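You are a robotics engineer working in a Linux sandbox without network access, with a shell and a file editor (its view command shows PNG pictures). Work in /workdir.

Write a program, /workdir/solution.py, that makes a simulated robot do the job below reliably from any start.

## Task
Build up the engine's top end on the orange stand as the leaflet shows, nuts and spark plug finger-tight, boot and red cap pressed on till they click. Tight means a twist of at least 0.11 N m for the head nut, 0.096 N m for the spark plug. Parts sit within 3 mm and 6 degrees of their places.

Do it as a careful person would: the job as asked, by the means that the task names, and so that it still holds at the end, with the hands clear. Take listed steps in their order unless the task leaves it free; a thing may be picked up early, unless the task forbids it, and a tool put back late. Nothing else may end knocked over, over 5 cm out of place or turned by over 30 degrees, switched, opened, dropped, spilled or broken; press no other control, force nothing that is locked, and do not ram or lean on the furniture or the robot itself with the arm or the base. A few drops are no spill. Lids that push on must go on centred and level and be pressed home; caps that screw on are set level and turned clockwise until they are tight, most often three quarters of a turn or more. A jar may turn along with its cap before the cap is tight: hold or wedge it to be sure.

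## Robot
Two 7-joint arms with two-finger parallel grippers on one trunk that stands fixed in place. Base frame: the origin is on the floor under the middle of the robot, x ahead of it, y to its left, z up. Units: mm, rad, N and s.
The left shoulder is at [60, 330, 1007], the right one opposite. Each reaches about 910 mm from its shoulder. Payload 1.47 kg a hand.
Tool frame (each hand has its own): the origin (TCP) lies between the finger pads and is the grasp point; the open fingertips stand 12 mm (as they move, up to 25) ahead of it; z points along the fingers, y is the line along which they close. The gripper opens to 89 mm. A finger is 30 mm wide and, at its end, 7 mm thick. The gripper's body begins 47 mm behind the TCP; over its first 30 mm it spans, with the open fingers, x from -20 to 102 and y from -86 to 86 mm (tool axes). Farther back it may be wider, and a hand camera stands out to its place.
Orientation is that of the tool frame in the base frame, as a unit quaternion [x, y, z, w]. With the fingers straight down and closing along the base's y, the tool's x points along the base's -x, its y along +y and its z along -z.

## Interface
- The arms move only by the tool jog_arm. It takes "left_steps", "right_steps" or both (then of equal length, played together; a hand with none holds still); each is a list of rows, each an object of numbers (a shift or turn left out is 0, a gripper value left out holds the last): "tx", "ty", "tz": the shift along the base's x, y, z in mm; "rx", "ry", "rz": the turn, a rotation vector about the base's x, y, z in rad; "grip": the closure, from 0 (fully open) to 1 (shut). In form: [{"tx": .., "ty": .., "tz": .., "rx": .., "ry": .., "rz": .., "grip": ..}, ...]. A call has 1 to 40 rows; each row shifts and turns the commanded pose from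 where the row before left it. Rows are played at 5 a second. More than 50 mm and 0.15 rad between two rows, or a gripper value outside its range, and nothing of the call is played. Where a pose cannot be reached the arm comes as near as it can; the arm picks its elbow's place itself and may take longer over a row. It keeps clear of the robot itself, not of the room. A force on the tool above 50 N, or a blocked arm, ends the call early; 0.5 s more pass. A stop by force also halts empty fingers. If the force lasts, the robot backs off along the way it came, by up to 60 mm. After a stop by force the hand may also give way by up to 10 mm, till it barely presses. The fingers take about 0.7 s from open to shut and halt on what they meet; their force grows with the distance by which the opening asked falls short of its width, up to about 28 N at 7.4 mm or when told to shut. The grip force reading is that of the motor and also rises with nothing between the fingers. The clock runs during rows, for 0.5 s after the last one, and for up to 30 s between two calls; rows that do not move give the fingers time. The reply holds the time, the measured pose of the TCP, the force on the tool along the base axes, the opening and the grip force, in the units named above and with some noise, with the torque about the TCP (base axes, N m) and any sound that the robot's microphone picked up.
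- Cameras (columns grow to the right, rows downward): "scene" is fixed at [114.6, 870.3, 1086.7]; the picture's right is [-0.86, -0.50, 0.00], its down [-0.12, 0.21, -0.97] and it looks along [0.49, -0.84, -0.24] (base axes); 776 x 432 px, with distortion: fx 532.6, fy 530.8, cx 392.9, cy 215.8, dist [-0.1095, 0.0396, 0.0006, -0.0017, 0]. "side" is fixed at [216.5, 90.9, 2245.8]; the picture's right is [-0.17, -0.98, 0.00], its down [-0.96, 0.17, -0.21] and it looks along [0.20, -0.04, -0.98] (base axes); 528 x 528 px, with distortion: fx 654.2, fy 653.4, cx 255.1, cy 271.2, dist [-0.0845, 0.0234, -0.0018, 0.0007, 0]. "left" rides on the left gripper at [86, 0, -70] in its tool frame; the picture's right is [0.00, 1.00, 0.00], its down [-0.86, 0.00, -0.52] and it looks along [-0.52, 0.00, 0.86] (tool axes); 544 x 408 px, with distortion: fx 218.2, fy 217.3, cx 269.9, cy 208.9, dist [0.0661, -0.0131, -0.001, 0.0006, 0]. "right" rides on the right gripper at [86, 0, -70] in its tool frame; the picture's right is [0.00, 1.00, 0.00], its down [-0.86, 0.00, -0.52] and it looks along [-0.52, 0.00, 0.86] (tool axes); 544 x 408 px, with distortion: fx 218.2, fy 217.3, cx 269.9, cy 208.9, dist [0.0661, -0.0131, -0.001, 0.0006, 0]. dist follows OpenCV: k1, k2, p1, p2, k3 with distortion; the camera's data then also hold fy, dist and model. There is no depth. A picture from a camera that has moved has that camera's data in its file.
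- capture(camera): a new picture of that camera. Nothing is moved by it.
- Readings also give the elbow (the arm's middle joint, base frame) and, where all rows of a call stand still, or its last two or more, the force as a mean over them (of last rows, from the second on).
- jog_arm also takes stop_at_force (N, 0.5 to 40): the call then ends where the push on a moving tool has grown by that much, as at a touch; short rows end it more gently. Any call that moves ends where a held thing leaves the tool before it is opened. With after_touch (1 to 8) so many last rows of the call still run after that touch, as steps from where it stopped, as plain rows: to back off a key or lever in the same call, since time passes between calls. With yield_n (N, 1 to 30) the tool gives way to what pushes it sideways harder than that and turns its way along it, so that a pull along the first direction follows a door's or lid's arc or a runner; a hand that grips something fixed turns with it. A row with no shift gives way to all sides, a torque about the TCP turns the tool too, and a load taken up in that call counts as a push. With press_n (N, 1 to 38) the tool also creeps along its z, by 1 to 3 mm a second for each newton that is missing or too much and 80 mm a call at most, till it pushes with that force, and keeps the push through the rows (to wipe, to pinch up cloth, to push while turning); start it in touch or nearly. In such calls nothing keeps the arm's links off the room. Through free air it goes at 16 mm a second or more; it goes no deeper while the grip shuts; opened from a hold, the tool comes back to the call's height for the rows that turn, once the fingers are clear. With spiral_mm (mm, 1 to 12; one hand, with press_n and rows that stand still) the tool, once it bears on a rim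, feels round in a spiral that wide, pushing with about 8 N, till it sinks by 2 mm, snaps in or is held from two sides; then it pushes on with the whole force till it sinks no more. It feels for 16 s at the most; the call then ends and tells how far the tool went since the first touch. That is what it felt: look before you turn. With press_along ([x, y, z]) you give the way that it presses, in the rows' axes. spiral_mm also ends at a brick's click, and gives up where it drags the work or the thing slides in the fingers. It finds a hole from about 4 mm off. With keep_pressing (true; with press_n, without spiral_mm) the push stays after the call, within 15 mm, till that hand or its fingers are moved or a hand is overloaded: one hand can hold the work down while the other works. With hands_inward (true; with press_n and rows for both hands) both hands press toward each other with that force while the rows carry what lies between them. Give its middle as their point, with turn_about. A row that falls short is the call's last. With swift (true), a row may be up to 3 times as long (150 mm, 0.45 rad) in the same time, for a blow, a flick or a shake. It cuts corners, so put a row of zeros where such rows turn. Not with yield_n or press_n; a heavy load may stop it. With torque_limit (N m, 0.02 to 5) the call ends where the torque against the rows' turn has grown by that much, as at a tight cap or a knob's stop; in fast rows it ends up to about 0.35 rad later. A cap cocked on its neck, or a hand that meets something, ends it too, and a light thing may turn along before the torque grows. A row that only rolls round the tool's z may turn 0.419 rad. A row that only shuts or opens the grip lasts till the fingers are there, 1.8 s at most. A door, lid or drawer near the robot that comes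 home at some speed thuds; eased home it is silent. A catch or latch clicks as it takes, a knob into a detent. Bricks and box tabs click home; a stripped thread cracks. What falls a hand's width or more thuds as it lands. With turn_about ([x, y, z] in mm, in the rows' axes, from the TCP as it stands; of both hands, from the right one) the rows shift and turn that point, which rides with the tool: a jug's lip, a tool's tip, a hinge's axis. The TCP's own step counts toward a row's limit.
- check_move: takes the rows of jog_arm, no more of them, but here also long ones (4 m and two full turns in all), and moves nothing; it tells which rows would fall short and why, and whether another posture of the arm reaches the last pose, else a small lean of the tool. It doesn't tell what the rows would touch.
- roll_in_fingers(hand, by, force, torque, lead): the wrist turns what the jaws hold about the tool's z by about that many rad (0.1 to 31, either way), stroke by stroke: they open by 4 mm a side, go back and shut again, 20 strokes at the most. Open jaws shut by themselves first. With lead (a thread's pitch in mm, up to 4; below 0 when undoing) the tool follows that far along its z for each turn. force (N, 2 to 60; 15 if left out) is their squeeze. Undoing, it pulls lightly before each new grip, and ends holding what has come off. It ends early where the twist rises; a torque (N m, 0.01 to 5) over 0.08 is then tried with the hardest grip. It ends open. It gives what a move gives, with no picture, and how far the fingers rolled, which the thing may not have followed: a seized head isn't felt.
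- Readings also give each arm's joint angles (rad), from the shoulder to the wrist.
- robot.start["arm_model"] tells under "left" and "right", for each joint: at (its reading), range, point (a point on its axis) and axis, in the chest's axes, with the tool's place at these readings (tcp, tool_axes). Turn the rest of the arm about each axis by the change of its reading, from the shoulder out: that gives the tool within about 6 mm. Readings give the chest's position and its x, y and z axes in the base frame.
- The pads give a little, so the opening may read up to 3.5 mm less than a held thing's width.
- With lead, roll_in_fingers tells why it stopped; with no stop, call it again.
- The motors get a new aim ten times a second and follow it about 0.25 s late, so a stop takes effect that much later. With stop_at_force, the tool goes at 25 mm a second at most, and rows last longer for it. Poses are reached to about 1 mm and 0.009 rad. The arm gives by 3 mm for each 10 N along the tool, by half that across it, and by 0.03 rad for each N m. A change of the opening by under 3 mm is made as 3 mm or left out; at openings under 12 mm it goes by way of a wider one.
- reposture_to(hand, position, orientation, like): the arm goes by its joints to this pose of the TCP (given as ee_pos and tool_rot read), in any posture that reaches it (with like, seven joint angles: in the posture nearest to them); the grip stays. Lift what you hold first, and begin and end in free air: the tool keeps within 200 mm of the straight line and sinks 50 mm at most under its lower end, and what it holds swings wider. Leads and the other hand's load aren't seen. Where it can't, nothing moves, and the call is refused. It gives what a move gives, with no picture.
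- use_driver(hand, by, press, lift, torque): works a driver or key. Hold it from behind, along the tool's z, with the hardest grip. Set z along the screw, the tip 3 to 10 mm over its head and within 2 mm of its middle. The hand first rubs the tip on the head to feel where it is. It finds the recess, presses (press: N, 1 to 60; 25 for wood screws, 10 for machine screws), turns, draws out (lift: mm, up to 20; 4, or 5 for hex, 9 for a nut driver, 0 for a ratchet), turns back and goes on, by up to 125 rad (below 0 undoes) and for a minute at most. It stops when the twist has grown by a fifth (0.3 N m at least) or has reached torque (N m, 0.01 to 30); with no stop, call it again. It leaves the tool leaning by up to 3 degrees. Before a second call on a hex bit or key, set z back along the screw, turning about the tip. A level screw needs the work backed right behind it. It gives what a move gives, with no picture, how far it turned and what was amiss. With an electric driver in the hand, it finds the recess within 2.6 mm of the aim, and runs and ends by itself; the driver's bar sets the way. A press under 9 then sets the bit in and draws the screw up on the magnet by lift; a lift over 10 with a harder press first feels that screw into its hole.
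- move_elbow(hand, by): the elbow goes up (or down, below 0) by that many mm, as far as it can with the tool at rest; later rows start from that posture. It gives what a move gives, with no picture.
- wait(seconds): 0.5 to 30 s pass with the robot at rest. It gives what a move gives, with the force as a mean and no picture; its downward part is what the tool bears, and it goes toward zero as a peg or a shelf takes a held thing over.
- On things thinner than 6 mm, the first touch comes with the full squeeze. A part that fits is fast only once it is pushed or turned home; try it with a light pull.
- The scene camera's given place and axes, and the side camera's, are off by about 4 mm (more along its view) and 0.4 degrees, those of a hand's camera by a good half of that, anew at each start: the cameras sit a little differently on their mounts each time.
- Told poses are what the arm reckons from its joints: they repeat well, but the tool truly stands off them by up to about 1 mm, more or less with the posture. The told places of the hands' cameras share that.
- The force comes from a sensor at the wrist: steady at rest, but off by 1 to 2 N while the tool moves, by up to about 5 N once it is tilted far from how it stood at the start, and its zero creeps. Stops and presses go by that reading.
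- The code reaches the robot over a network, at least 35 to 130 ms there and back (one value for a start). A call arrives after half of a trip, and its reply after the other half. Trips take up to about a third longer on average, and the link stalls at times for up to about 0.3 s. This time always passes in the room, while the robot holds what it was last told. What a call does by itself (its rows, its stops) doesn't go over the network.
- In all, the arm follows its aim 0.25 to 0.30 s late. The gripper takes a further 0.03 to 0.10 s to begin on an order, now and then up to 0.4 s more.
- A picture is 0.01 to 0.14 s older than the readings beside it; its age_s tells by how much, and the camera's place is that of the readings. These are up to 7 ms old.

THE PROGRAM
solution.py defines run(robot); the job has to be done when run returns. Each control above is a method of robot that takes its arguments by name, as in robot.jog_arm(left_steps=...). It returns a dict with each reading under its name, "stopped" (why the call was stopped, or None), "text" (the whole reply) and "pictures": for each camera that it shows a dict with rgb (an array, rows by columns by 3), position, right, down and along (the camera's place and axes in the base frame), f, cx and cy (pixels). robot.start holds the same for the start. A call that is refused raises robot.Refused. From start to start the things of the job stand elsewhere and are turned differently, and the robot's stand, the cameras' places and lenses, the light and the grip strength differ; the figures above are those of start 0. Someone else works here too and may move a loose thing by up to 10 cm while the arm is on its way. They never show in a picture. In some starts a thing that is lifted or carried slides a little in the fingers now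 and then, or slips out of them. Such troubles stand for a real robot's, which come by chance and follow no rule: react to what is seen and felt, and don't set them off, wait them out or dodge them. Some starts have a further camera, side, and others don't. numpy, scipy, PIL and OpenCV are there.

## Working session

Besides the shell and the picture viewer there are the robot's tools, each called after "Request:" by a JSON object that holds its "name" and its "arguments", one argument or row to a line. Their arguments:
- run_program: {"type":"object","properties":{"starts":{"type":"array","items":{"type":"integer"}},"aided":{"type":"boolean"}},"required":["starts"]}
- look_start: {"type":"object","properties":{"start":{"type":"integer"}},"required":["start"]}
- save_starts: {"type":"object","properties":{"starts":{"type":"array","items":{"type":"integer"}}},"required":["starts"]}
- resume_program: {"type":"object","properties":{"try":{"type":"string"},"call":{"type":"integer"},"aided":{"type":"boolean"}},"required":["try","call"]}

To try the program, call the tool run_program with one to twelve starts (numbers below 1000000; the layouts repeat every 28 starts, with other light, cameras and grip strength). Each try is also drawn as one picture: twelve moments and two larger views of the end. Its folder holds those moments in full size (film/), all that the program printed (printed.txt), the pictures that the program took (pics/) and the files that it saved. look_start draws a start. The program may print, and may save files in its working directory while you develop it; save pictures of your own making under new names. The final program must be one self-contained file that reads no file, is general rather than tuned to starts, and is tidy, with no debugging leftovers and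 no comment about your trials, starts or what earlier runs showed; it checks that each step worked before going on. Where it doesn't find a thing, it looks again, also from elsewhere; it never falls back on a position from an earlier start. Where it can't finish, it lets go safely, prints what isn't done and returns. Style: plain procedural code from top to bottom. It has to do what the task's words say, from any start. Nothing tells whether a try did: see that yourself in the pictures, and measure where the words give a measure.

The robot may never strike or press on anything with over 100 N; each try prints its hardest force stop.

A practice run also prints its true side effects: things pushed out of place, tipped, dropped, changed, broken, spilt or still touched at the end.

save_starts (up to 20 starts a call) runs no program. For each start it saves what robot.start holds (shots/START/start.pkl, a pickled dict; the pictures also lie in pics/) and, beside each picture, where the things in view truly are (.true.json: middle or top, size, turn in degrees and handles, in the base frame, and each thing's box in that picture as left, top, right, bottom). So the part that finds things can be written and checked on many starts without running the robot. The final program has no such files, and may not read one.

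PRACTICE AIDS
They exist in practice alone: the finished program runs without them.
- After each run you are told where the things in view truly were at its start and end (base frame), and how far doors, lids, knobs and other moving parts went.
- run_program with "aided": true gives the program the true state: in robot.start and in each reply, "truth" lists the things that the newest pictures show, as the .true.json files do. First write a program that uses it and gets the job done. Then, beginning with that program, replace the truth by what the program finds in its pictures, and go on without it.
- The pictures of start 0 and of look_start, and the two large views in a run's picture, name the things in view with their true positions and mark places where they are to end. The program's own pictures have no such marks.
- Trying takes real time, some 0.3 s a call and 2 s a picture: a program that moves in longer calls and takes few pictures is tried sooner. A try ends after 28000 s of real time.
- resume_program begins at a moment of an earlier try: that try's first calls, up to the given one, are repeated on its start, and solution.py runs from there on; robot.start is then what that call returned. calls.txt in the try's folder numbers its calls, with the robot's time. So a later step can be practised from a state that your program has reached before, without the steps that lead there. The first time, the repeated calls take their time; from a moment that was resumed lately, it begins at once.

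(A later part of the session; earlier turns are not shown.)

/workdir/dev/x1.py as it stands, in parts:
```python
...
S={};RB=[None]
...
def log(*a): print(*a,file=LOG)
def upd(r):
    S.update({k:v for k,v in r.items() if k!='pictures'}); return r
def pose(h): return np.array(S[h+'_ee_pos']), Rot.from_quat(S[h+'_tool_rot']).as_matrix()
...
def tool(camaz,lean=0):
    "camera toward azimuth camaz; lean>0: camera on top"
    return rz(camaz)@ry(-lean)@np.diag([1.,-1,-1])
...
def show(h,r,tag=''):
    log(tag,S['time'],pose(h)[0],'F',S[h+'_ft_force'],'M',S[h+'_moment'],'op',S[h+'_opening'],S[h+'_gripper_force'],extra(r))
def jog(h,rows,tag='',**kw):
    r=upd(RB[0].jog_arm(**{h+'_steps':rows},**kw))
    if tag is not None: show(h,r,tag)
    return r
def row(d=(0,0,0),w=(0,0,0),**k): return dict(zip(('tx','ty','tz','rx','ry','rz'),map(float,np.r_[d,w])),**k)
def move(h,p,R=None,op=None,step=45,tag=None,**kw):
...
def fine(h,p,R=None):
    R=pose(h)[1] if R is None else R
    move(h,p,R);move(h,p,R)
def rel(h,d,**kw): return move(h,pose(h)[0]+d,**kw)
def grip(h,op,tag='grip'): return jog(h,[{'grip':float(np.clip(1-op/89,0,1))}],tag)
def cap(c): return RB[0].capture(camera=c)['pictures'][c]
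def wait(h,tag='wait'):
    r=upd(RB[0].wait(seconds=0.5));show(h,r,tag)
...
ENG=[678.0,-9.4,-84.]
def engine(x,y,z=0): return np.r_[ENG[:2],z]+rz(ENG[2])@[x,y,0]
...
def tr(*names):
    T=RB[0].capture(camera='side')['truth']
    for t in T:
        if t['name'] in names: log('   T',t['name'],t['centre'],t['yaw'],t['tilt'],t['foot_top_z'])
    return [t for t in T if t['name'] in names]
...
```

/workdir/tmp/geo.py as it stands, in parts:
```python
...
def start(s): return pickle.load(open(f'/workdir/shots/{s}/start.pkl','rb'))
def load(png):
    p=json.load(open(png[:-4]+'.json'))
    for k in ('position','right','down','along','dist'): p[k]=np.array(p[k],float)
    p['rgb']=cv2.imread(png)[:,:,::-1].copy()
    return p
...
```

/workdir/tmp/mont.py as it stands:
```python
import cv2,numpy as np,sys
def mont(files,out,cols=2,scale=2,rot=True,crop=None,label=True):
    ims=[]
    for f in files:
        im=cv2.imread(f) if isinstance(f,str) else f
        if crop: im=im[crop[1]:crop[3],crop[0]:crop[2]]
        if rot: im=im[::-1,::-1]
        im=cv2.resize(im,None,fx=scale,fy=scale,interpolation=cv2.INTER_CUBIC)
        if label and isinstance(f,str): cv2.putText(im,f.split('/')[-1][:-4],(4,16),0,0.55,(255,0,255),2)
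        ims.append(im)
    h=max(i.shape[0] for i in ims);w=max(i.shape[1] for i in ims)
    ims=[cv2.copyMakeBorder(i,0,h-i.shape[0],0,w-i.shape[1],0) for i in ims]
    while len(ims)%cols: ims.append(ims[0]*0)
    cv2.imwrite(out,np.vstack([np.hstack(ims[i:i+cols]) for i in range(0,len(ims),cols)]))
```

```bash
cd /workdir/runs; cut -c1-300 010_start0/log.txt | grep -v 'T head nut \[653\|T head nut \[71\|T head nut \[489'; ls 010_start0/pics/*.png | xargs -n1 basename | tr '\n' ' '
```

```text
grip 210.4 [490.3 399.9 774. ] F [0.4, -0.6, 2.8] M [-0.02, -0.09, 0.0] op 12.0 27.5 
down 219.8 [562.8 -40.  916.4] F [-0.3, 0.1, 0.0] M [-0.05, -0.08, 0.0] op 12.0 27.8 
grip 220.9 [562.7 -40.1 916.3] F [-0.4, 0.2, 0.1] M [-0.02, -0.07, -0.01] op 18.1 0.1 
grip 230.5 [780.7 123.4 781.4] F [-0.4, 0.4, -0.1] M [-0.06, -0.07, -0.01] op 12.0 27.6 
down 237.3 [616.4  32.3 937.2] F [-0.8, 0.5, -0.2] M [-0.03, -0.06, 0.0] op 12.0 28.0 stopped in row 5 (left hand): the force on the tool changed by as much as was asked
spiral 245.3 [616.9  31.5 905.5] F [-0.5, 0.3, 0.4] M [-0.04, -0.09, 0.0] op 12.0 27.9 the left tool went since the first touch: [0.2, -0.4, -31.9] | stopped in row 2 (left hand): it sank and bears again, or is held from two sides
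grip 246.4 [616.9  31.6 905.5] F [-0.6, 0.4, -0.1] M [-0.07, -0.08, 0.0] op 18.1 0.1 
head 263.5 [ 709.8 -202.5  779.3] F [0.4, 0.1, 0.7] M [-0.01, 0.05, 0.01] op 88.8 0.0 
grip 265.4 [ 709.  -203.   779.5] F [-3.0, -1.3, 1.1] M [0.12, 0.02, 0.06] op 78.3 27.7 
wait 267.7 [ 699.1 -202.6  829.4] F [0.1, -0.1, -3.5] M [0.02, 0.02, 0.01] op 78.3 27.3 
   T cylinder head [593.0, -6.0, 928.0] -86.0 0 [914.0, 941.0]
down 276.6 [592.6  -5.3 908.1] F [-0.5, -0.1, -2.3] M [0.09, -0.02, 0.0] op 78.3 27.6 stopped in row 14 (right hand): the force on the tool changed by as much as was asked
grip 277.8 [592.6  -5.3 908.2] F [-0.4, 0.0, 0.1] M [0.01, -0.06, 0.0] op 88.8 0.0 
   T cylinder head [593.0, -6.0, 890.0] -86.0 0 [877.0, 903.0]
grip 287.7 [ 600.1 -179.7  780.8] F [-0.1, -0.1, 0.4] M [0.02, -0.02, 0.0] op 16.8 27.8 
up 288.7 [ 599.6 -180.3  800.7] F [-0.1, -0.2, 0.0] M [0.03, -0.01, 0.01] op 16.8 28.0 
down 296.0 [626.4 -34.9 927.8] F [0.0, -0.3, 1.3] M [0.05, -0.02, 0.0] op 16.8 27.5 stopped in row 7 (right hand): the force on the tool changed by as much as was asked
wait 297.2 [626.4 -34.9 927.8] F [-0.4, -0.4, 1.0] M [0.06, -0.03, 0.01] op 16.8 27.4 
grip 298.4 [626.4 -34.9 927.8] F [-0.2, -0.2, 0.3] M [0.03, -0.03, 0.01] op 22.9 0.0 
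grip 307.5 [ 604.  -239.   779.9] F [-0.1, 0.0, 0.3] M [0.0, -0.01, 0.0] op 16.8 27.9 
up 308.6 [ 603.5 -238.4  800. ] F [-0.4, -0.2, 0.2] M [0.05, -0.07, 0.01] op 16.8 27.4 
down 316.0 [563.  -39.5 927.9] F [-0.3, -0.3, 0.9] M [0.08, -0.04, -0.01] op 16.8 27.8 stopped in row 8 (right hand): the force on the tool changed by as much as was asked
wait 317.1 [563.  -39.5 927.9] F [-0.2, -0.6, 0.7] M [0.09, -0.03, 0.0] op 16.8 27.4 
grip 318.4 [563.  -39.5 927.9] F [-0.4, -0.4, 0.3] M [0.05, -0.07, 0.0] op 22.9 0.1 
grip 327.9 [ 607.2 -298.3  782.3] F [-0.5, -0.2, 0.2] M [0.03, -0.08, 0.01] op 16.8 28.1 
up 329.0 [ 606.8 -298.2  801.1] F [-0.3, -0.3, 0.0] M [0.05, -0.06, 0.01] op 16.8 28.0 
down 336.2 [622.1  29.2 935.3] F [-0.5, -0.1, 0.9] M [-0.01, -0.06, 0.0] op 0.0 22.0 stopped in row 4 (right hand): the force on the tool changed by as much as was asked
wait 337.3 [622.2  29.3 935.3] F [-0.4, -0.1, 0.5] M [0.01, -0.06, 0.0] op 0.0 22.0 
grip 338.6 [621.8  29.7 935.3] F [-0.7, -0.3, 0.1] M [0.05, -0.11, 0.01] op 22.9 0.1 
   T copper washer [627.0, -35.0, 892.0] -90.0 0 [891.0, 893.0]
   T copper washer [563.0, -41.0, 892.0] -87.0 0 [891.0, 893.0]
   T copper washer [624.0, 21.0, 899.0] 142.0 119 [888.0, 909.0]
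   T copper washer [611.0, -359.0, 758.0] -87.0 0 [757.0, 759.0]
nut 347.2 [ 513.2 -282.8  776.1] F [-0.3, -0.2, 0.3] M [0.02, -0.05, 0.0] op 26.0 0.1 
grip 348.3 [ 513.  -282.7  776. ] F [-0.5, -0.1, 0.4] M [0.02, -0.06, 0.0] op 14.7 27.8 
over 354.4 [616.8 -51.  988.3] F [0.3, 1.5, 3.8] M [-0.49, 0.31, -0.02] op 14.7 27.5 
[1.236, 0.579, -1.124, 2.224, 2.412, 1.485, -2.344]
wait 357.9 [616.4 -52.7 941.2] F [0.5, 1.7, 4.1] M [-0.52, 0.33, -0.02] op 14.7 27.9 
down 360.0 [616.5 -52.2 931.9] F [0.6, 1.4, 4.9] M [-0.52, 0.31, 0.0] op 14.7 27.6 stopped in row 7 (right hand): the force on the tool changed by as much as was asked
spiral 365.1 [616.2 -52.1 931.9] F [-0.8, 1.3, 5.4] M [-0.52, 0.34, -0.05] op 14.7 27.7 the right tool went since the first touch: [-0.2, 0.2, 0.0] | stopped in row 2 (right hand): it sank and bears again, or is held from two sides
grip 366.4 [616.2 -52.1 931.8] F [0.3, 1.7, 4.2] M [-0.51, 0.34, -0.04] op 26.0 0.0 
   T head nut [627.0, -35.0, 916.0] 149.0 0 [902.0, 930.0]
nut 377.5 [ 502.  -154.3  774.7] F [-0.2, -0.1, 0.3] M [0.02, -0.03, 0.0] op 26.0 0.1 
grip 378.6 [ 502.  -154.4  774.8] F [-0.4, 0.0, 0.5] M [0.02, -0.06, 0.0] op 14.7 28.2 
over 383.7 [548.4 -53.6 989.6] F [-0.8, 1.7, 4.9] M [-0.46, 0.6, -0.23] op 14.7 28.2 
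[1.977, 0.307, -1.55, 2.532, 2.847, 1.065, -2.674]
wait 387.1 [546.8 -52.7 942.5] F [-0.5, 1.6, 4.6] M [-0.44, 0.57, -0.2] op 14.7 27.5 
down 389.4 [547.7 -53.  930.7] F [-0.1, 1.6, 5.3] M [-0.46, 0.55, -0.18] op 14.7 27.9 stopped in row 8 (right hand): the force on the tool changed by as much as was asked
spiral 394.4 [547.9 -53.1 930.7] F [-0.9, 1.6, 5.8] M [-0.44, 0.58, -0.19] op 14.7 27.5 the right tool went since the first touch: [0.2, -0.1, 0.0] | stopped in row 2 (right hand): it sank and bears again, or is held from two sides
grip 395.6 [547.9 -53.2 930.6] F [-0.5, 1.9, 5.2] M [-0.49, 0.61, -0.21] op 26.0 0.1 
   T head nut [563.0, -40.0, 916.0] 130.0 0 [902.0, 930.0]
   T head nut [627.0, -35.0, 916.0] 149.0 0 [902.0, 930.0]
down 408.3 [626.4 -35.  940.6] F [-0.2, 0.2, 0.1] M [-0.03, -0.05, 0.0] op 26.0 0.1 
roll 469.7 [626.6 -34.9 936.7] F [-0.2, 0.1, 0.1] M [-0.01, -0.04, 0.0] op 21.2 0.1 fingers rolled: 18.675 | strokes: 7
   T head nut [563.0, -40.0, 916.0] 130.0 0 [902.0, 930.0]
   T head nut [627.0, -35.0, 912.0] 160.0 0 [899.0, 926.0]
roll 539.1 [626.7 -34.3 933.3] F [-0.3, -0.1, 0.1] M [0.01, -0.06, 0.01] op 21.6 0.1 fingers rolled: 18.85 | strokes: 7
   T head nut [563.0, -40.0, 916.0] 130.0 0 [902.0, 930.0]
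   T head nut [627.0, -35.0, 909.0] 160.0 0 [895.0, 922.0]
roll 582.9 [626.7 -34.6 932. ] F [-0.4, 0.2, -0.2] M [-0.03, -0.09, 0.01] op 21.2 0.1 fingers rolled: 7.627 | strokes: 5 | stopped: the twist at the wrist rose to the torque asked for
   T head nut [563.0, -40.0, 916.0] 130.0 0 [902.0, 930.0]
   T head nut [627.0, -35.0, 907.0] 50.0 0 [893.0, 921.0]
plug 592.6 [626.  299.5 776.1] F [-0.3, 0.0, 0.1] M [-0.01, -0.06, 0.0] op 28.3 0.1 
grip 593.9 [626.  299.6 776.2] F [-0.4, 0.3, 0.0] M [-0.03, -0.06, 0.0] op 10.5 28.4 
over 599.8 [ 590.5   12.6 1008.1] F [0.2, 0.3, -0.7] M [-0.1, -0.02, -0.07] op 10.5 28.4 
[0.058, 0.431, 0.122, 1.934, 1.714, 1.365, -2.384]
wait 603.4 [590.3  12.7 957.5] F [0.5, 0.5, -0.8] M [-0.11, -0.02, -0.12] op 10.5 28.0 
down 605.7 [591.3  13.1 944.1] F [3.0, 0.5, 0.2] M [-0.13, -0.01, -0.08] op 10.5 27.8 stopped in row 9 (left hand): the force on the tool changed by as much as was asked
spiral 623.0 [592.   13.1 944.1] F [4.1, -2.3, 3.0] M [-0.12, 0.0, 0.02] op 10.5 28.2 the left tool went since the first touch: [0.8, 0.0, -0.1]
   T spark plug [593.0, -6.0, 927.0] -2.0 0 [897.0, 957.0]
grip 624.8 [592.   13.1 944. ] F [0.1, 0.4, -0.5] M [-0.12, -0.02, -0.06] op 27.9 0.0 
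   T spark plug [593.0, -6.0, 927.0] -2.0 0 [897.0, 957.0]
141_scene.png 174_left.png 183_right.png 190_right.png 191_side.png 194_right.png 197_side.png 198_right.png 205_right.png 207_right.png 214_right.png 217_right.png 219_right.png 221_right.png 228_right.png 231_right.png 237_right.png 240_right.png 242_right.png 244_right.png 252_right.png 254_right.png 260_right.png 263_right.png 265_right.png 267_right.png 268_side.png 276_right.png 281_right.png 282_scene.png 286_right.png 289_right.png 290_side.png 299_right.png 304_right.png 305_scene.png 309_right.png 312_right.png 313_side.png 317_left.png 324_side.png 327_side.png 330_side.png 332_left.png 337_left.png 340_left.png 345_left.png 346_scene.png 350_left.png 351_side.png 354_left.png 355_scene.png 356_side.png 
```

```bash
cd /workdir; tail -2 runs/010_start0/calls.txt; python - <<'E'
import sys;sys.path.insert(0,'tmp')
from mont import mont
d='runs/010_start0/pics/'
mont([d+x+'.png' for x in ('190_right','205_right','207_right','214_right','217_right','221_right','260_right','281_right','289_right','332_left','337_left','345_left')],'tmp/a.png',4,1.35,True,(130,110,410,380))
E
cat dev/x1.py > solution.py; cat >> solution.py <<'E'
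def down(h,z,f=2.5,step=3,tag='down'): return move(h,np.r_[pose(h)[0][:2],z],step=step,stop_at_force=f,tag=tag)
def run(robot):
    RB[0]=robot;upd(robot.wait(seconds=0.5));t0=time.time()
    L,Rr='left','right';ENG[:]=[592.4,-5.7,-85.6]
    R=tool(-30);move(L,engine(0,0,1020),R);grip(L,24,None);cap(L);fine(L,engine(0,0,990),R);down(L,955,3,5)
    for i in range(6):
        r=upd(robot.roll_in_fingers(hand=L,by=31,force=15,torque=0.13,lead=1.0));show(L,r,'roll');tr('spark plug');log(time.time()-t0)
        if r['stopped']: break
    rel(L,[0,0,60]);cap(L)
    d=np.array([np.cos(np.radians(108)),np.sin(np.radians(108)),0]);R=tool(108);p=np.array([613.5,124.5,0.])+d*3
    move(L,p+[0,0,1000],tool(40));move(L,p+[0,0,960],R);grip(L,30,None);fine(L,p+[0,0,800],R);cap(L);move(L,p+[0,0,778],R,step=5,stop_at_force=4,tag='boot');grip(L,0);cap(L);rel(L,[0,0,240])
    c=np.array([-26,0,19.]);R=tool(-30,90);move(L,[550,100,1020],tool(-30))
    move(L,engine(0,0,990)-R@c,R,tag='over');log(S['left_joint angles']);fine(L,engine(0,0,958)-R@c,R);cap(L);cap('scene');wait(L)
    down(L,930,2,2);cap(L);jog(L,[row()]*2,'spiral',press_n=6,spiral_mm=4,press_along=[0,0,-1]);cap(L);tr('plug boot')
    for i in range(10): rel(L,[0,0,-2],tag='push')
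    grip(L,30);rel(L,[0,0,60]);cap(L);cap('scene');tr('plug boot','spark plug');log(time.time()-t0)
E
```

```text
315 626.2 s capture
316 626.3 s capture
```

View /workdir/tmp/a.png

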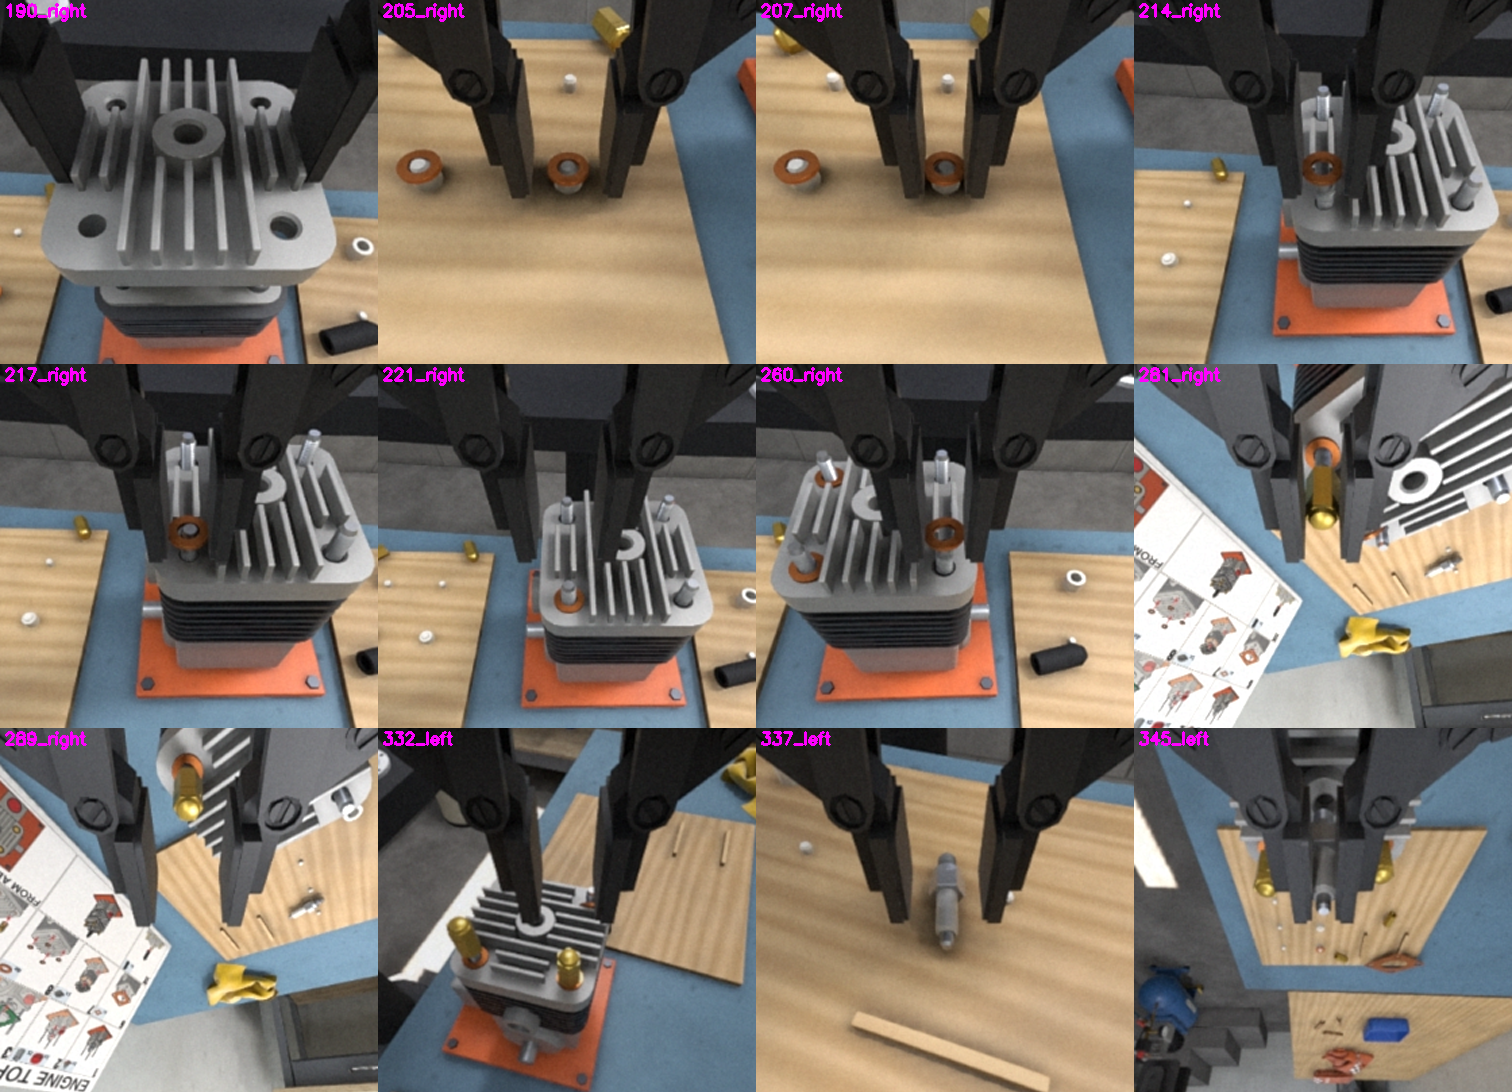

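Request:
{"name": "resume_program", "arguments": {
  "try": "010_start0",
  "call": 316,
  "aided": true
}}

```text
start 0: the program ran to its end; ended at 861 s after 52 calls; force stops 0; side effects: none; picture: runs/011_start0/film.png
truly, at the start (base frame, mm): crankcase middle [663.0, -11.0, 823.0], turned -84.0 degrees; base gasket middle [715.0, 317.0, 758.0], turned -90.0 degrees; cylinder barrel middle [712.0, 166.0, 779.0], turned -90.0 degrees; hollow dowel middle [787.0, 122.0, 757.0], turned -152.0 degrees; hollow dowel middle [490.0, 400.0, 748.0], turned 176.0 degrees; hollow dowel middle [542.0, 400.0, 748.0], turned 127.0 degrees; hollow dowel middle [515.0, 86.0, 748.0], turned 27.0 degrees; head gasket middle [759.0, -412.0, 752.0], turned -36.0 degrees; cylinder head middle [709.0, -203.0, 762.0], turned -87.0 degrees; copper washer middle [600.0, -180.0, 758.0], turned -87.0 degrees; copper washer middle [604.0, -239.0, 758.0], turned -87.0 degrees; copper washer middle [607.0, -299.0, 758.0], turned -87.0 degrees; copper washer middle [611.0, -359.0, 758.0], turned -87.0 degrees; head nut middle [489.0, -161.0, 755.0], turned 118.0 degrees; head nut middle [653.0, -388.0, 755.0], turned 55.0 degrees; head nut middle [502.0, -272.0, 755.0], turned 45.0 degrees
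truly, at the end (base frame, mm): crankcase middle [577.0, -7.0, 823.0], turned -85.0 degrees; base gasket middle [592.0, -5.0, 817.0], turned -86.0 degrees; cylinder barrel middle [592.0, -12.0, 847.0], turned -86.0 degrees; head gasket middle [759.0, -412.0, 752.0], turned -36.0 degrees; cylinder head middle [593.0, -6.0, 890.0], turned -86.0 degrees; copper washer middle [624.0, 21.0, 899.0], turned 138.0 degrees; copper washer middle [611.0, -359.0, 758.0], turned -87.0 degrees; head nut middle [563.0, -40.0, 916.0], turned 130.0 degrees; head nut middle [653.0, -388.0, 755.0], turned 55.0 degrees; head nut middle [627.0, -35.0, 907.0], turned 50.0 degrees; head nut middle [713.0, -272.0, 755.0], turned -8.0 degrees; spark plug middle [593.0, -6.0, 921.0], turned 18.0 degrees; plug boot middle [593.0, -6.0, 945.0], turned 163.0 degrees; inlet cap middle [519.0, -12.0, 812.0], turned 64.0 degrees; parts board middle [641.0, -277.0, 750.0], turned -87.0 degrees; parts board middle [640.0, 242.0, 751.0], turned -90.0 degrees
```

```bash
cd /workdir/runs; cut -c1-300 011_start0/log.txt; ls 011_start0/pics/*.png | xargs -n1 basename | tr '\n' ' '
```

```text
down 635.8 [592.4  -5.6 956.1] F [-0.4, -0.1, 0.0] M [0.01, -0.07, 0.0] op 23.9 0.1 
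roll 695.9 [592.7  -5.9 952.8] F [-0.8, -0.3, -0.3] M [0.05, -0.13, 0.01] op 16.0 0.1 fingers rolled: 18.675 | strokes: 7
   T spark plug [593.0, -6.0, 924.0] 11.0 0 [895.0, 954.0]
260.0593030452728
roll 764.1 [592.8  -6.3 949.7] F [-0.7, 0.1, 0.1] M [-0.02, -0.12, 0.0] op 16.8 0.0 fingers rolled: 18.85 | strokes: 7
   T spark plug [593.0, -6.0, 921.0] 19.0 0 [892.0, 951.0]
568.0957403182983
roll 800.2 [592.7  -6.3 949.2] F [-1.0, 0.0, -0.2] M [0.0, -0.15, 0.01] op 16.0 0.1 fingers rolled: 3.194 | strokes: 4 | stopped: it turns too hard, or the strokes slip, at about 0.10 N m
   T spark plug [593.0, -6.0, 921.0] 18.0 0 [892.0, 951.0]
712.732848405838
boot 812.8 [612.3 127.6 777.7] F [-1.0, 0.1, 0.0] M [-0.02, -0.16, 0.01] op 30.0 0.1 
grip 813.9 [612.2 127.6 777.9] F [-0.9, 0.1, 0.5] M [-0.03, -0.13, 0.01] op 13.7 27.6 
over 823.7 [ 575.9    4.4 1016.2] F [-0.4, 0.2, -0.4] M [-0.08, -0.04, -0.02] op 13.7 27.7 
[0.963, 0.525, -0.428, 2.34, 0.066, -1.244, 0.19]
wait 826.9 [575.6   2.9 983.9] F [-0.5, 0.3, -0.2] M [-0.07, -0.02, -0.03] op 19.5 28.3 
down 831.6 [576.    3.2 949.6] F [0.1, 0.4, 0.4] M [-0.08, -0.08, -0.02] op 19.5 28.0 stopped in row 20 (left hand): the force on the tool changed by as much as was asked
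spiral 849.0 [576.1   3.3 948.9] F [-2.9, 1.3, 7.8] M [-0.15, -0.15, -0.02] op 19.5 28.0 the left tool went since the first touch: [0.1, 0.2, -0.3]
   T plug boot [593.0, -6.0, 946.0] 163.0 0 [924.0, 968.0]
push 850.2 [576.    3.3 948.8] F [-2.8, 1.5, 10.1] M [-0.16, -0.18, -0.04] op 19.5 28.1 
push 851.1 [576.    3.2 948.6] F [-3.6, 1.8, 12.6] M [-0.17, -0.21, -0.01] op 19.5 27.8 
push 852.0 [576.    3.2 948.4] F [-4.3, 2.1, 15.2] M [-0.18, -0.22, -0.01] op 19.5 27.9 
push 852.9 [575.9   3.4 947.3] F [-5.4, 2.7, 17.1] M [-0.2, -0.16, -0.04] op 19.5 28.0 heard: snap
push 853.8 [576.    3.4 947.1] F [-7.0, 2.8, 19.9] M [-0.21, -0.2, -0.04] op 19.5 28.4 
push 854.6 [576.    3.4 947. ] F [-5.7, 3.1, 22.1] M [-0.25, -0.28, -0.06] op 19.5 28.4 
push 855.5 [576.1   3.4 946.8] F [-6.0, 3.2, 24.7] M [-0.3, -0.37, -0.06] op 19.5 28.1 
push 856.4 [576.3   3.1 946.8] F [-6.9, 3.6, 26.0] M [-0.32, -0.4, -0.03] op 19.5 28.0 
push 857.3 [576.4   3.1 946.4] F [-7.2, 3.8, 28.4] M [-0.37, -0.49, -0.04] op 19.5 28.1 
push 858.2 [576.6   3.2 945.1] F [-7.2, 3.9, 29.7] M [-0.41, -0.53, -0.02] op 19.5 27.9 
grip 859.3 [576.5   2.9 923.6] F [-0.4, 0.2, -0.4] M [-0.08, -0.07, -0.02] op 29.6 0.0 
   T spark plug [593.0, -6.0, 921.0] 18.0 0 [892.0, 951.0]
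   T plug boot [593.0, -6.0, 945.0] 163.0 0 [923.0, 967.0]
980.7788822650909
360_side.png 364_left.png 370_side.png 373_side.png 375_side.png 377_left.png 384_left.png 387_left.png 393_left.png 394_scene.png 397_left.png 399_left.png 400_side.png 413_left.png 414_scene.png 415_side.png 
```

```bash
cd /workdir
python - <<'E'
import pickle,numpy as np
s=pickle.load(open('shots/0/start.pkl','rb'))
for h in ('left','right'):
    m=s['arm_model'][h]
    print(h,{k:v for k,v in m.items() if k!='joints'} if isinstance(m,dict) else '')
    for j in m['joints']: print(j)
E
cat dev/x1.py > solution.py; cat >> solution.py <<'E'
def look(h,cx,cy,z):
    sh=np.array([60,330 if h=='left' else -330]);v=np.array([cx,cy])-sh
    n=np.linalg.norm(v);az=np.degrees(np.arctan2(v[1],v[0]))*0.5
    v*=min(1,830/n);R=tool(az,31)
    p=np.r_[sh+v,z+104]-R@[86,0,-70]
    move(h,p,R);cap(h)
def run(robot):
    RB[0]=robot;upd(robot.start)
    c=[t for t in robot.start['truth'] if t['name']=='crankcase'][0]['centre']
    L,Rr='left','right'
    move(Rr,[400,-380,1030],tool(90));move(L,[400,380,1030],tool(270))
    for dx,dy,z in ((-170,380,930),(40,380,870),(40,190,870),(-170,190,870),(-170,190,935),(-140,0,935),(30,0,935)):
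        if dx==-170 and dy==190 and z==935: rel(L,[0,0,65]);continue
        look(L,c[0]+dx,c[1]+dy,z)
    move(L,[400,380,1030],tool(0))
    for dx,dy,z in ((-170,-380,900),(40,-380,870),(40,-190,870),(-170,-190,870)):
        look(Rr,c[0]+dx,c[1]+dy,z)
E
```

```text
left {'at': [0.69255, -0.24836, -0.24417, 2.0916, -0.06178, 1.29277, -2.66826], 'range': [[-3.05433, 3.05433], [-2.02458, 2.05949], [-3.05433, 3.05433], [-0.05236, 3.15905], [-3.05433, 3.05433], [-1.65806, 3.10669], [-3.05433, 3.05433]], 'point': [[60.0, 330.0, 0.0], [60.0, 330.0, 0.0], [4.6, 376.0, 284.0], [50.7, 354.2, 296.5], [365.0, 198.9, 276.6], [365.0, 198.9, 276.6], [432.6, 164.4, 179.5]], 'axis': [[0.0, 0.0, -1.0], [0.6385, 0.7696, 0.0], [0.1892, -0.157, -0.9693], [0.4391, 0.8964, -0.0595], [-0.856, 0.4376, 0.2753], [0.4551, 0.8904, -0.0002], [0.0008, -0.0002, 1.0]], 'slides': [False, False, False, False, False, False, False], 'tcp': [432.5, 164.4, 29.7], 'tool_axes': [[-1.0, -0.0008, 0.0008], [-0.0008, 1.0, 0.0002], [-0.0008, 0.0002, -1.0]]}Traceback (most recent call last):
  File "<stdin>", line 6, in <module>
KeyError: 'joints'
```

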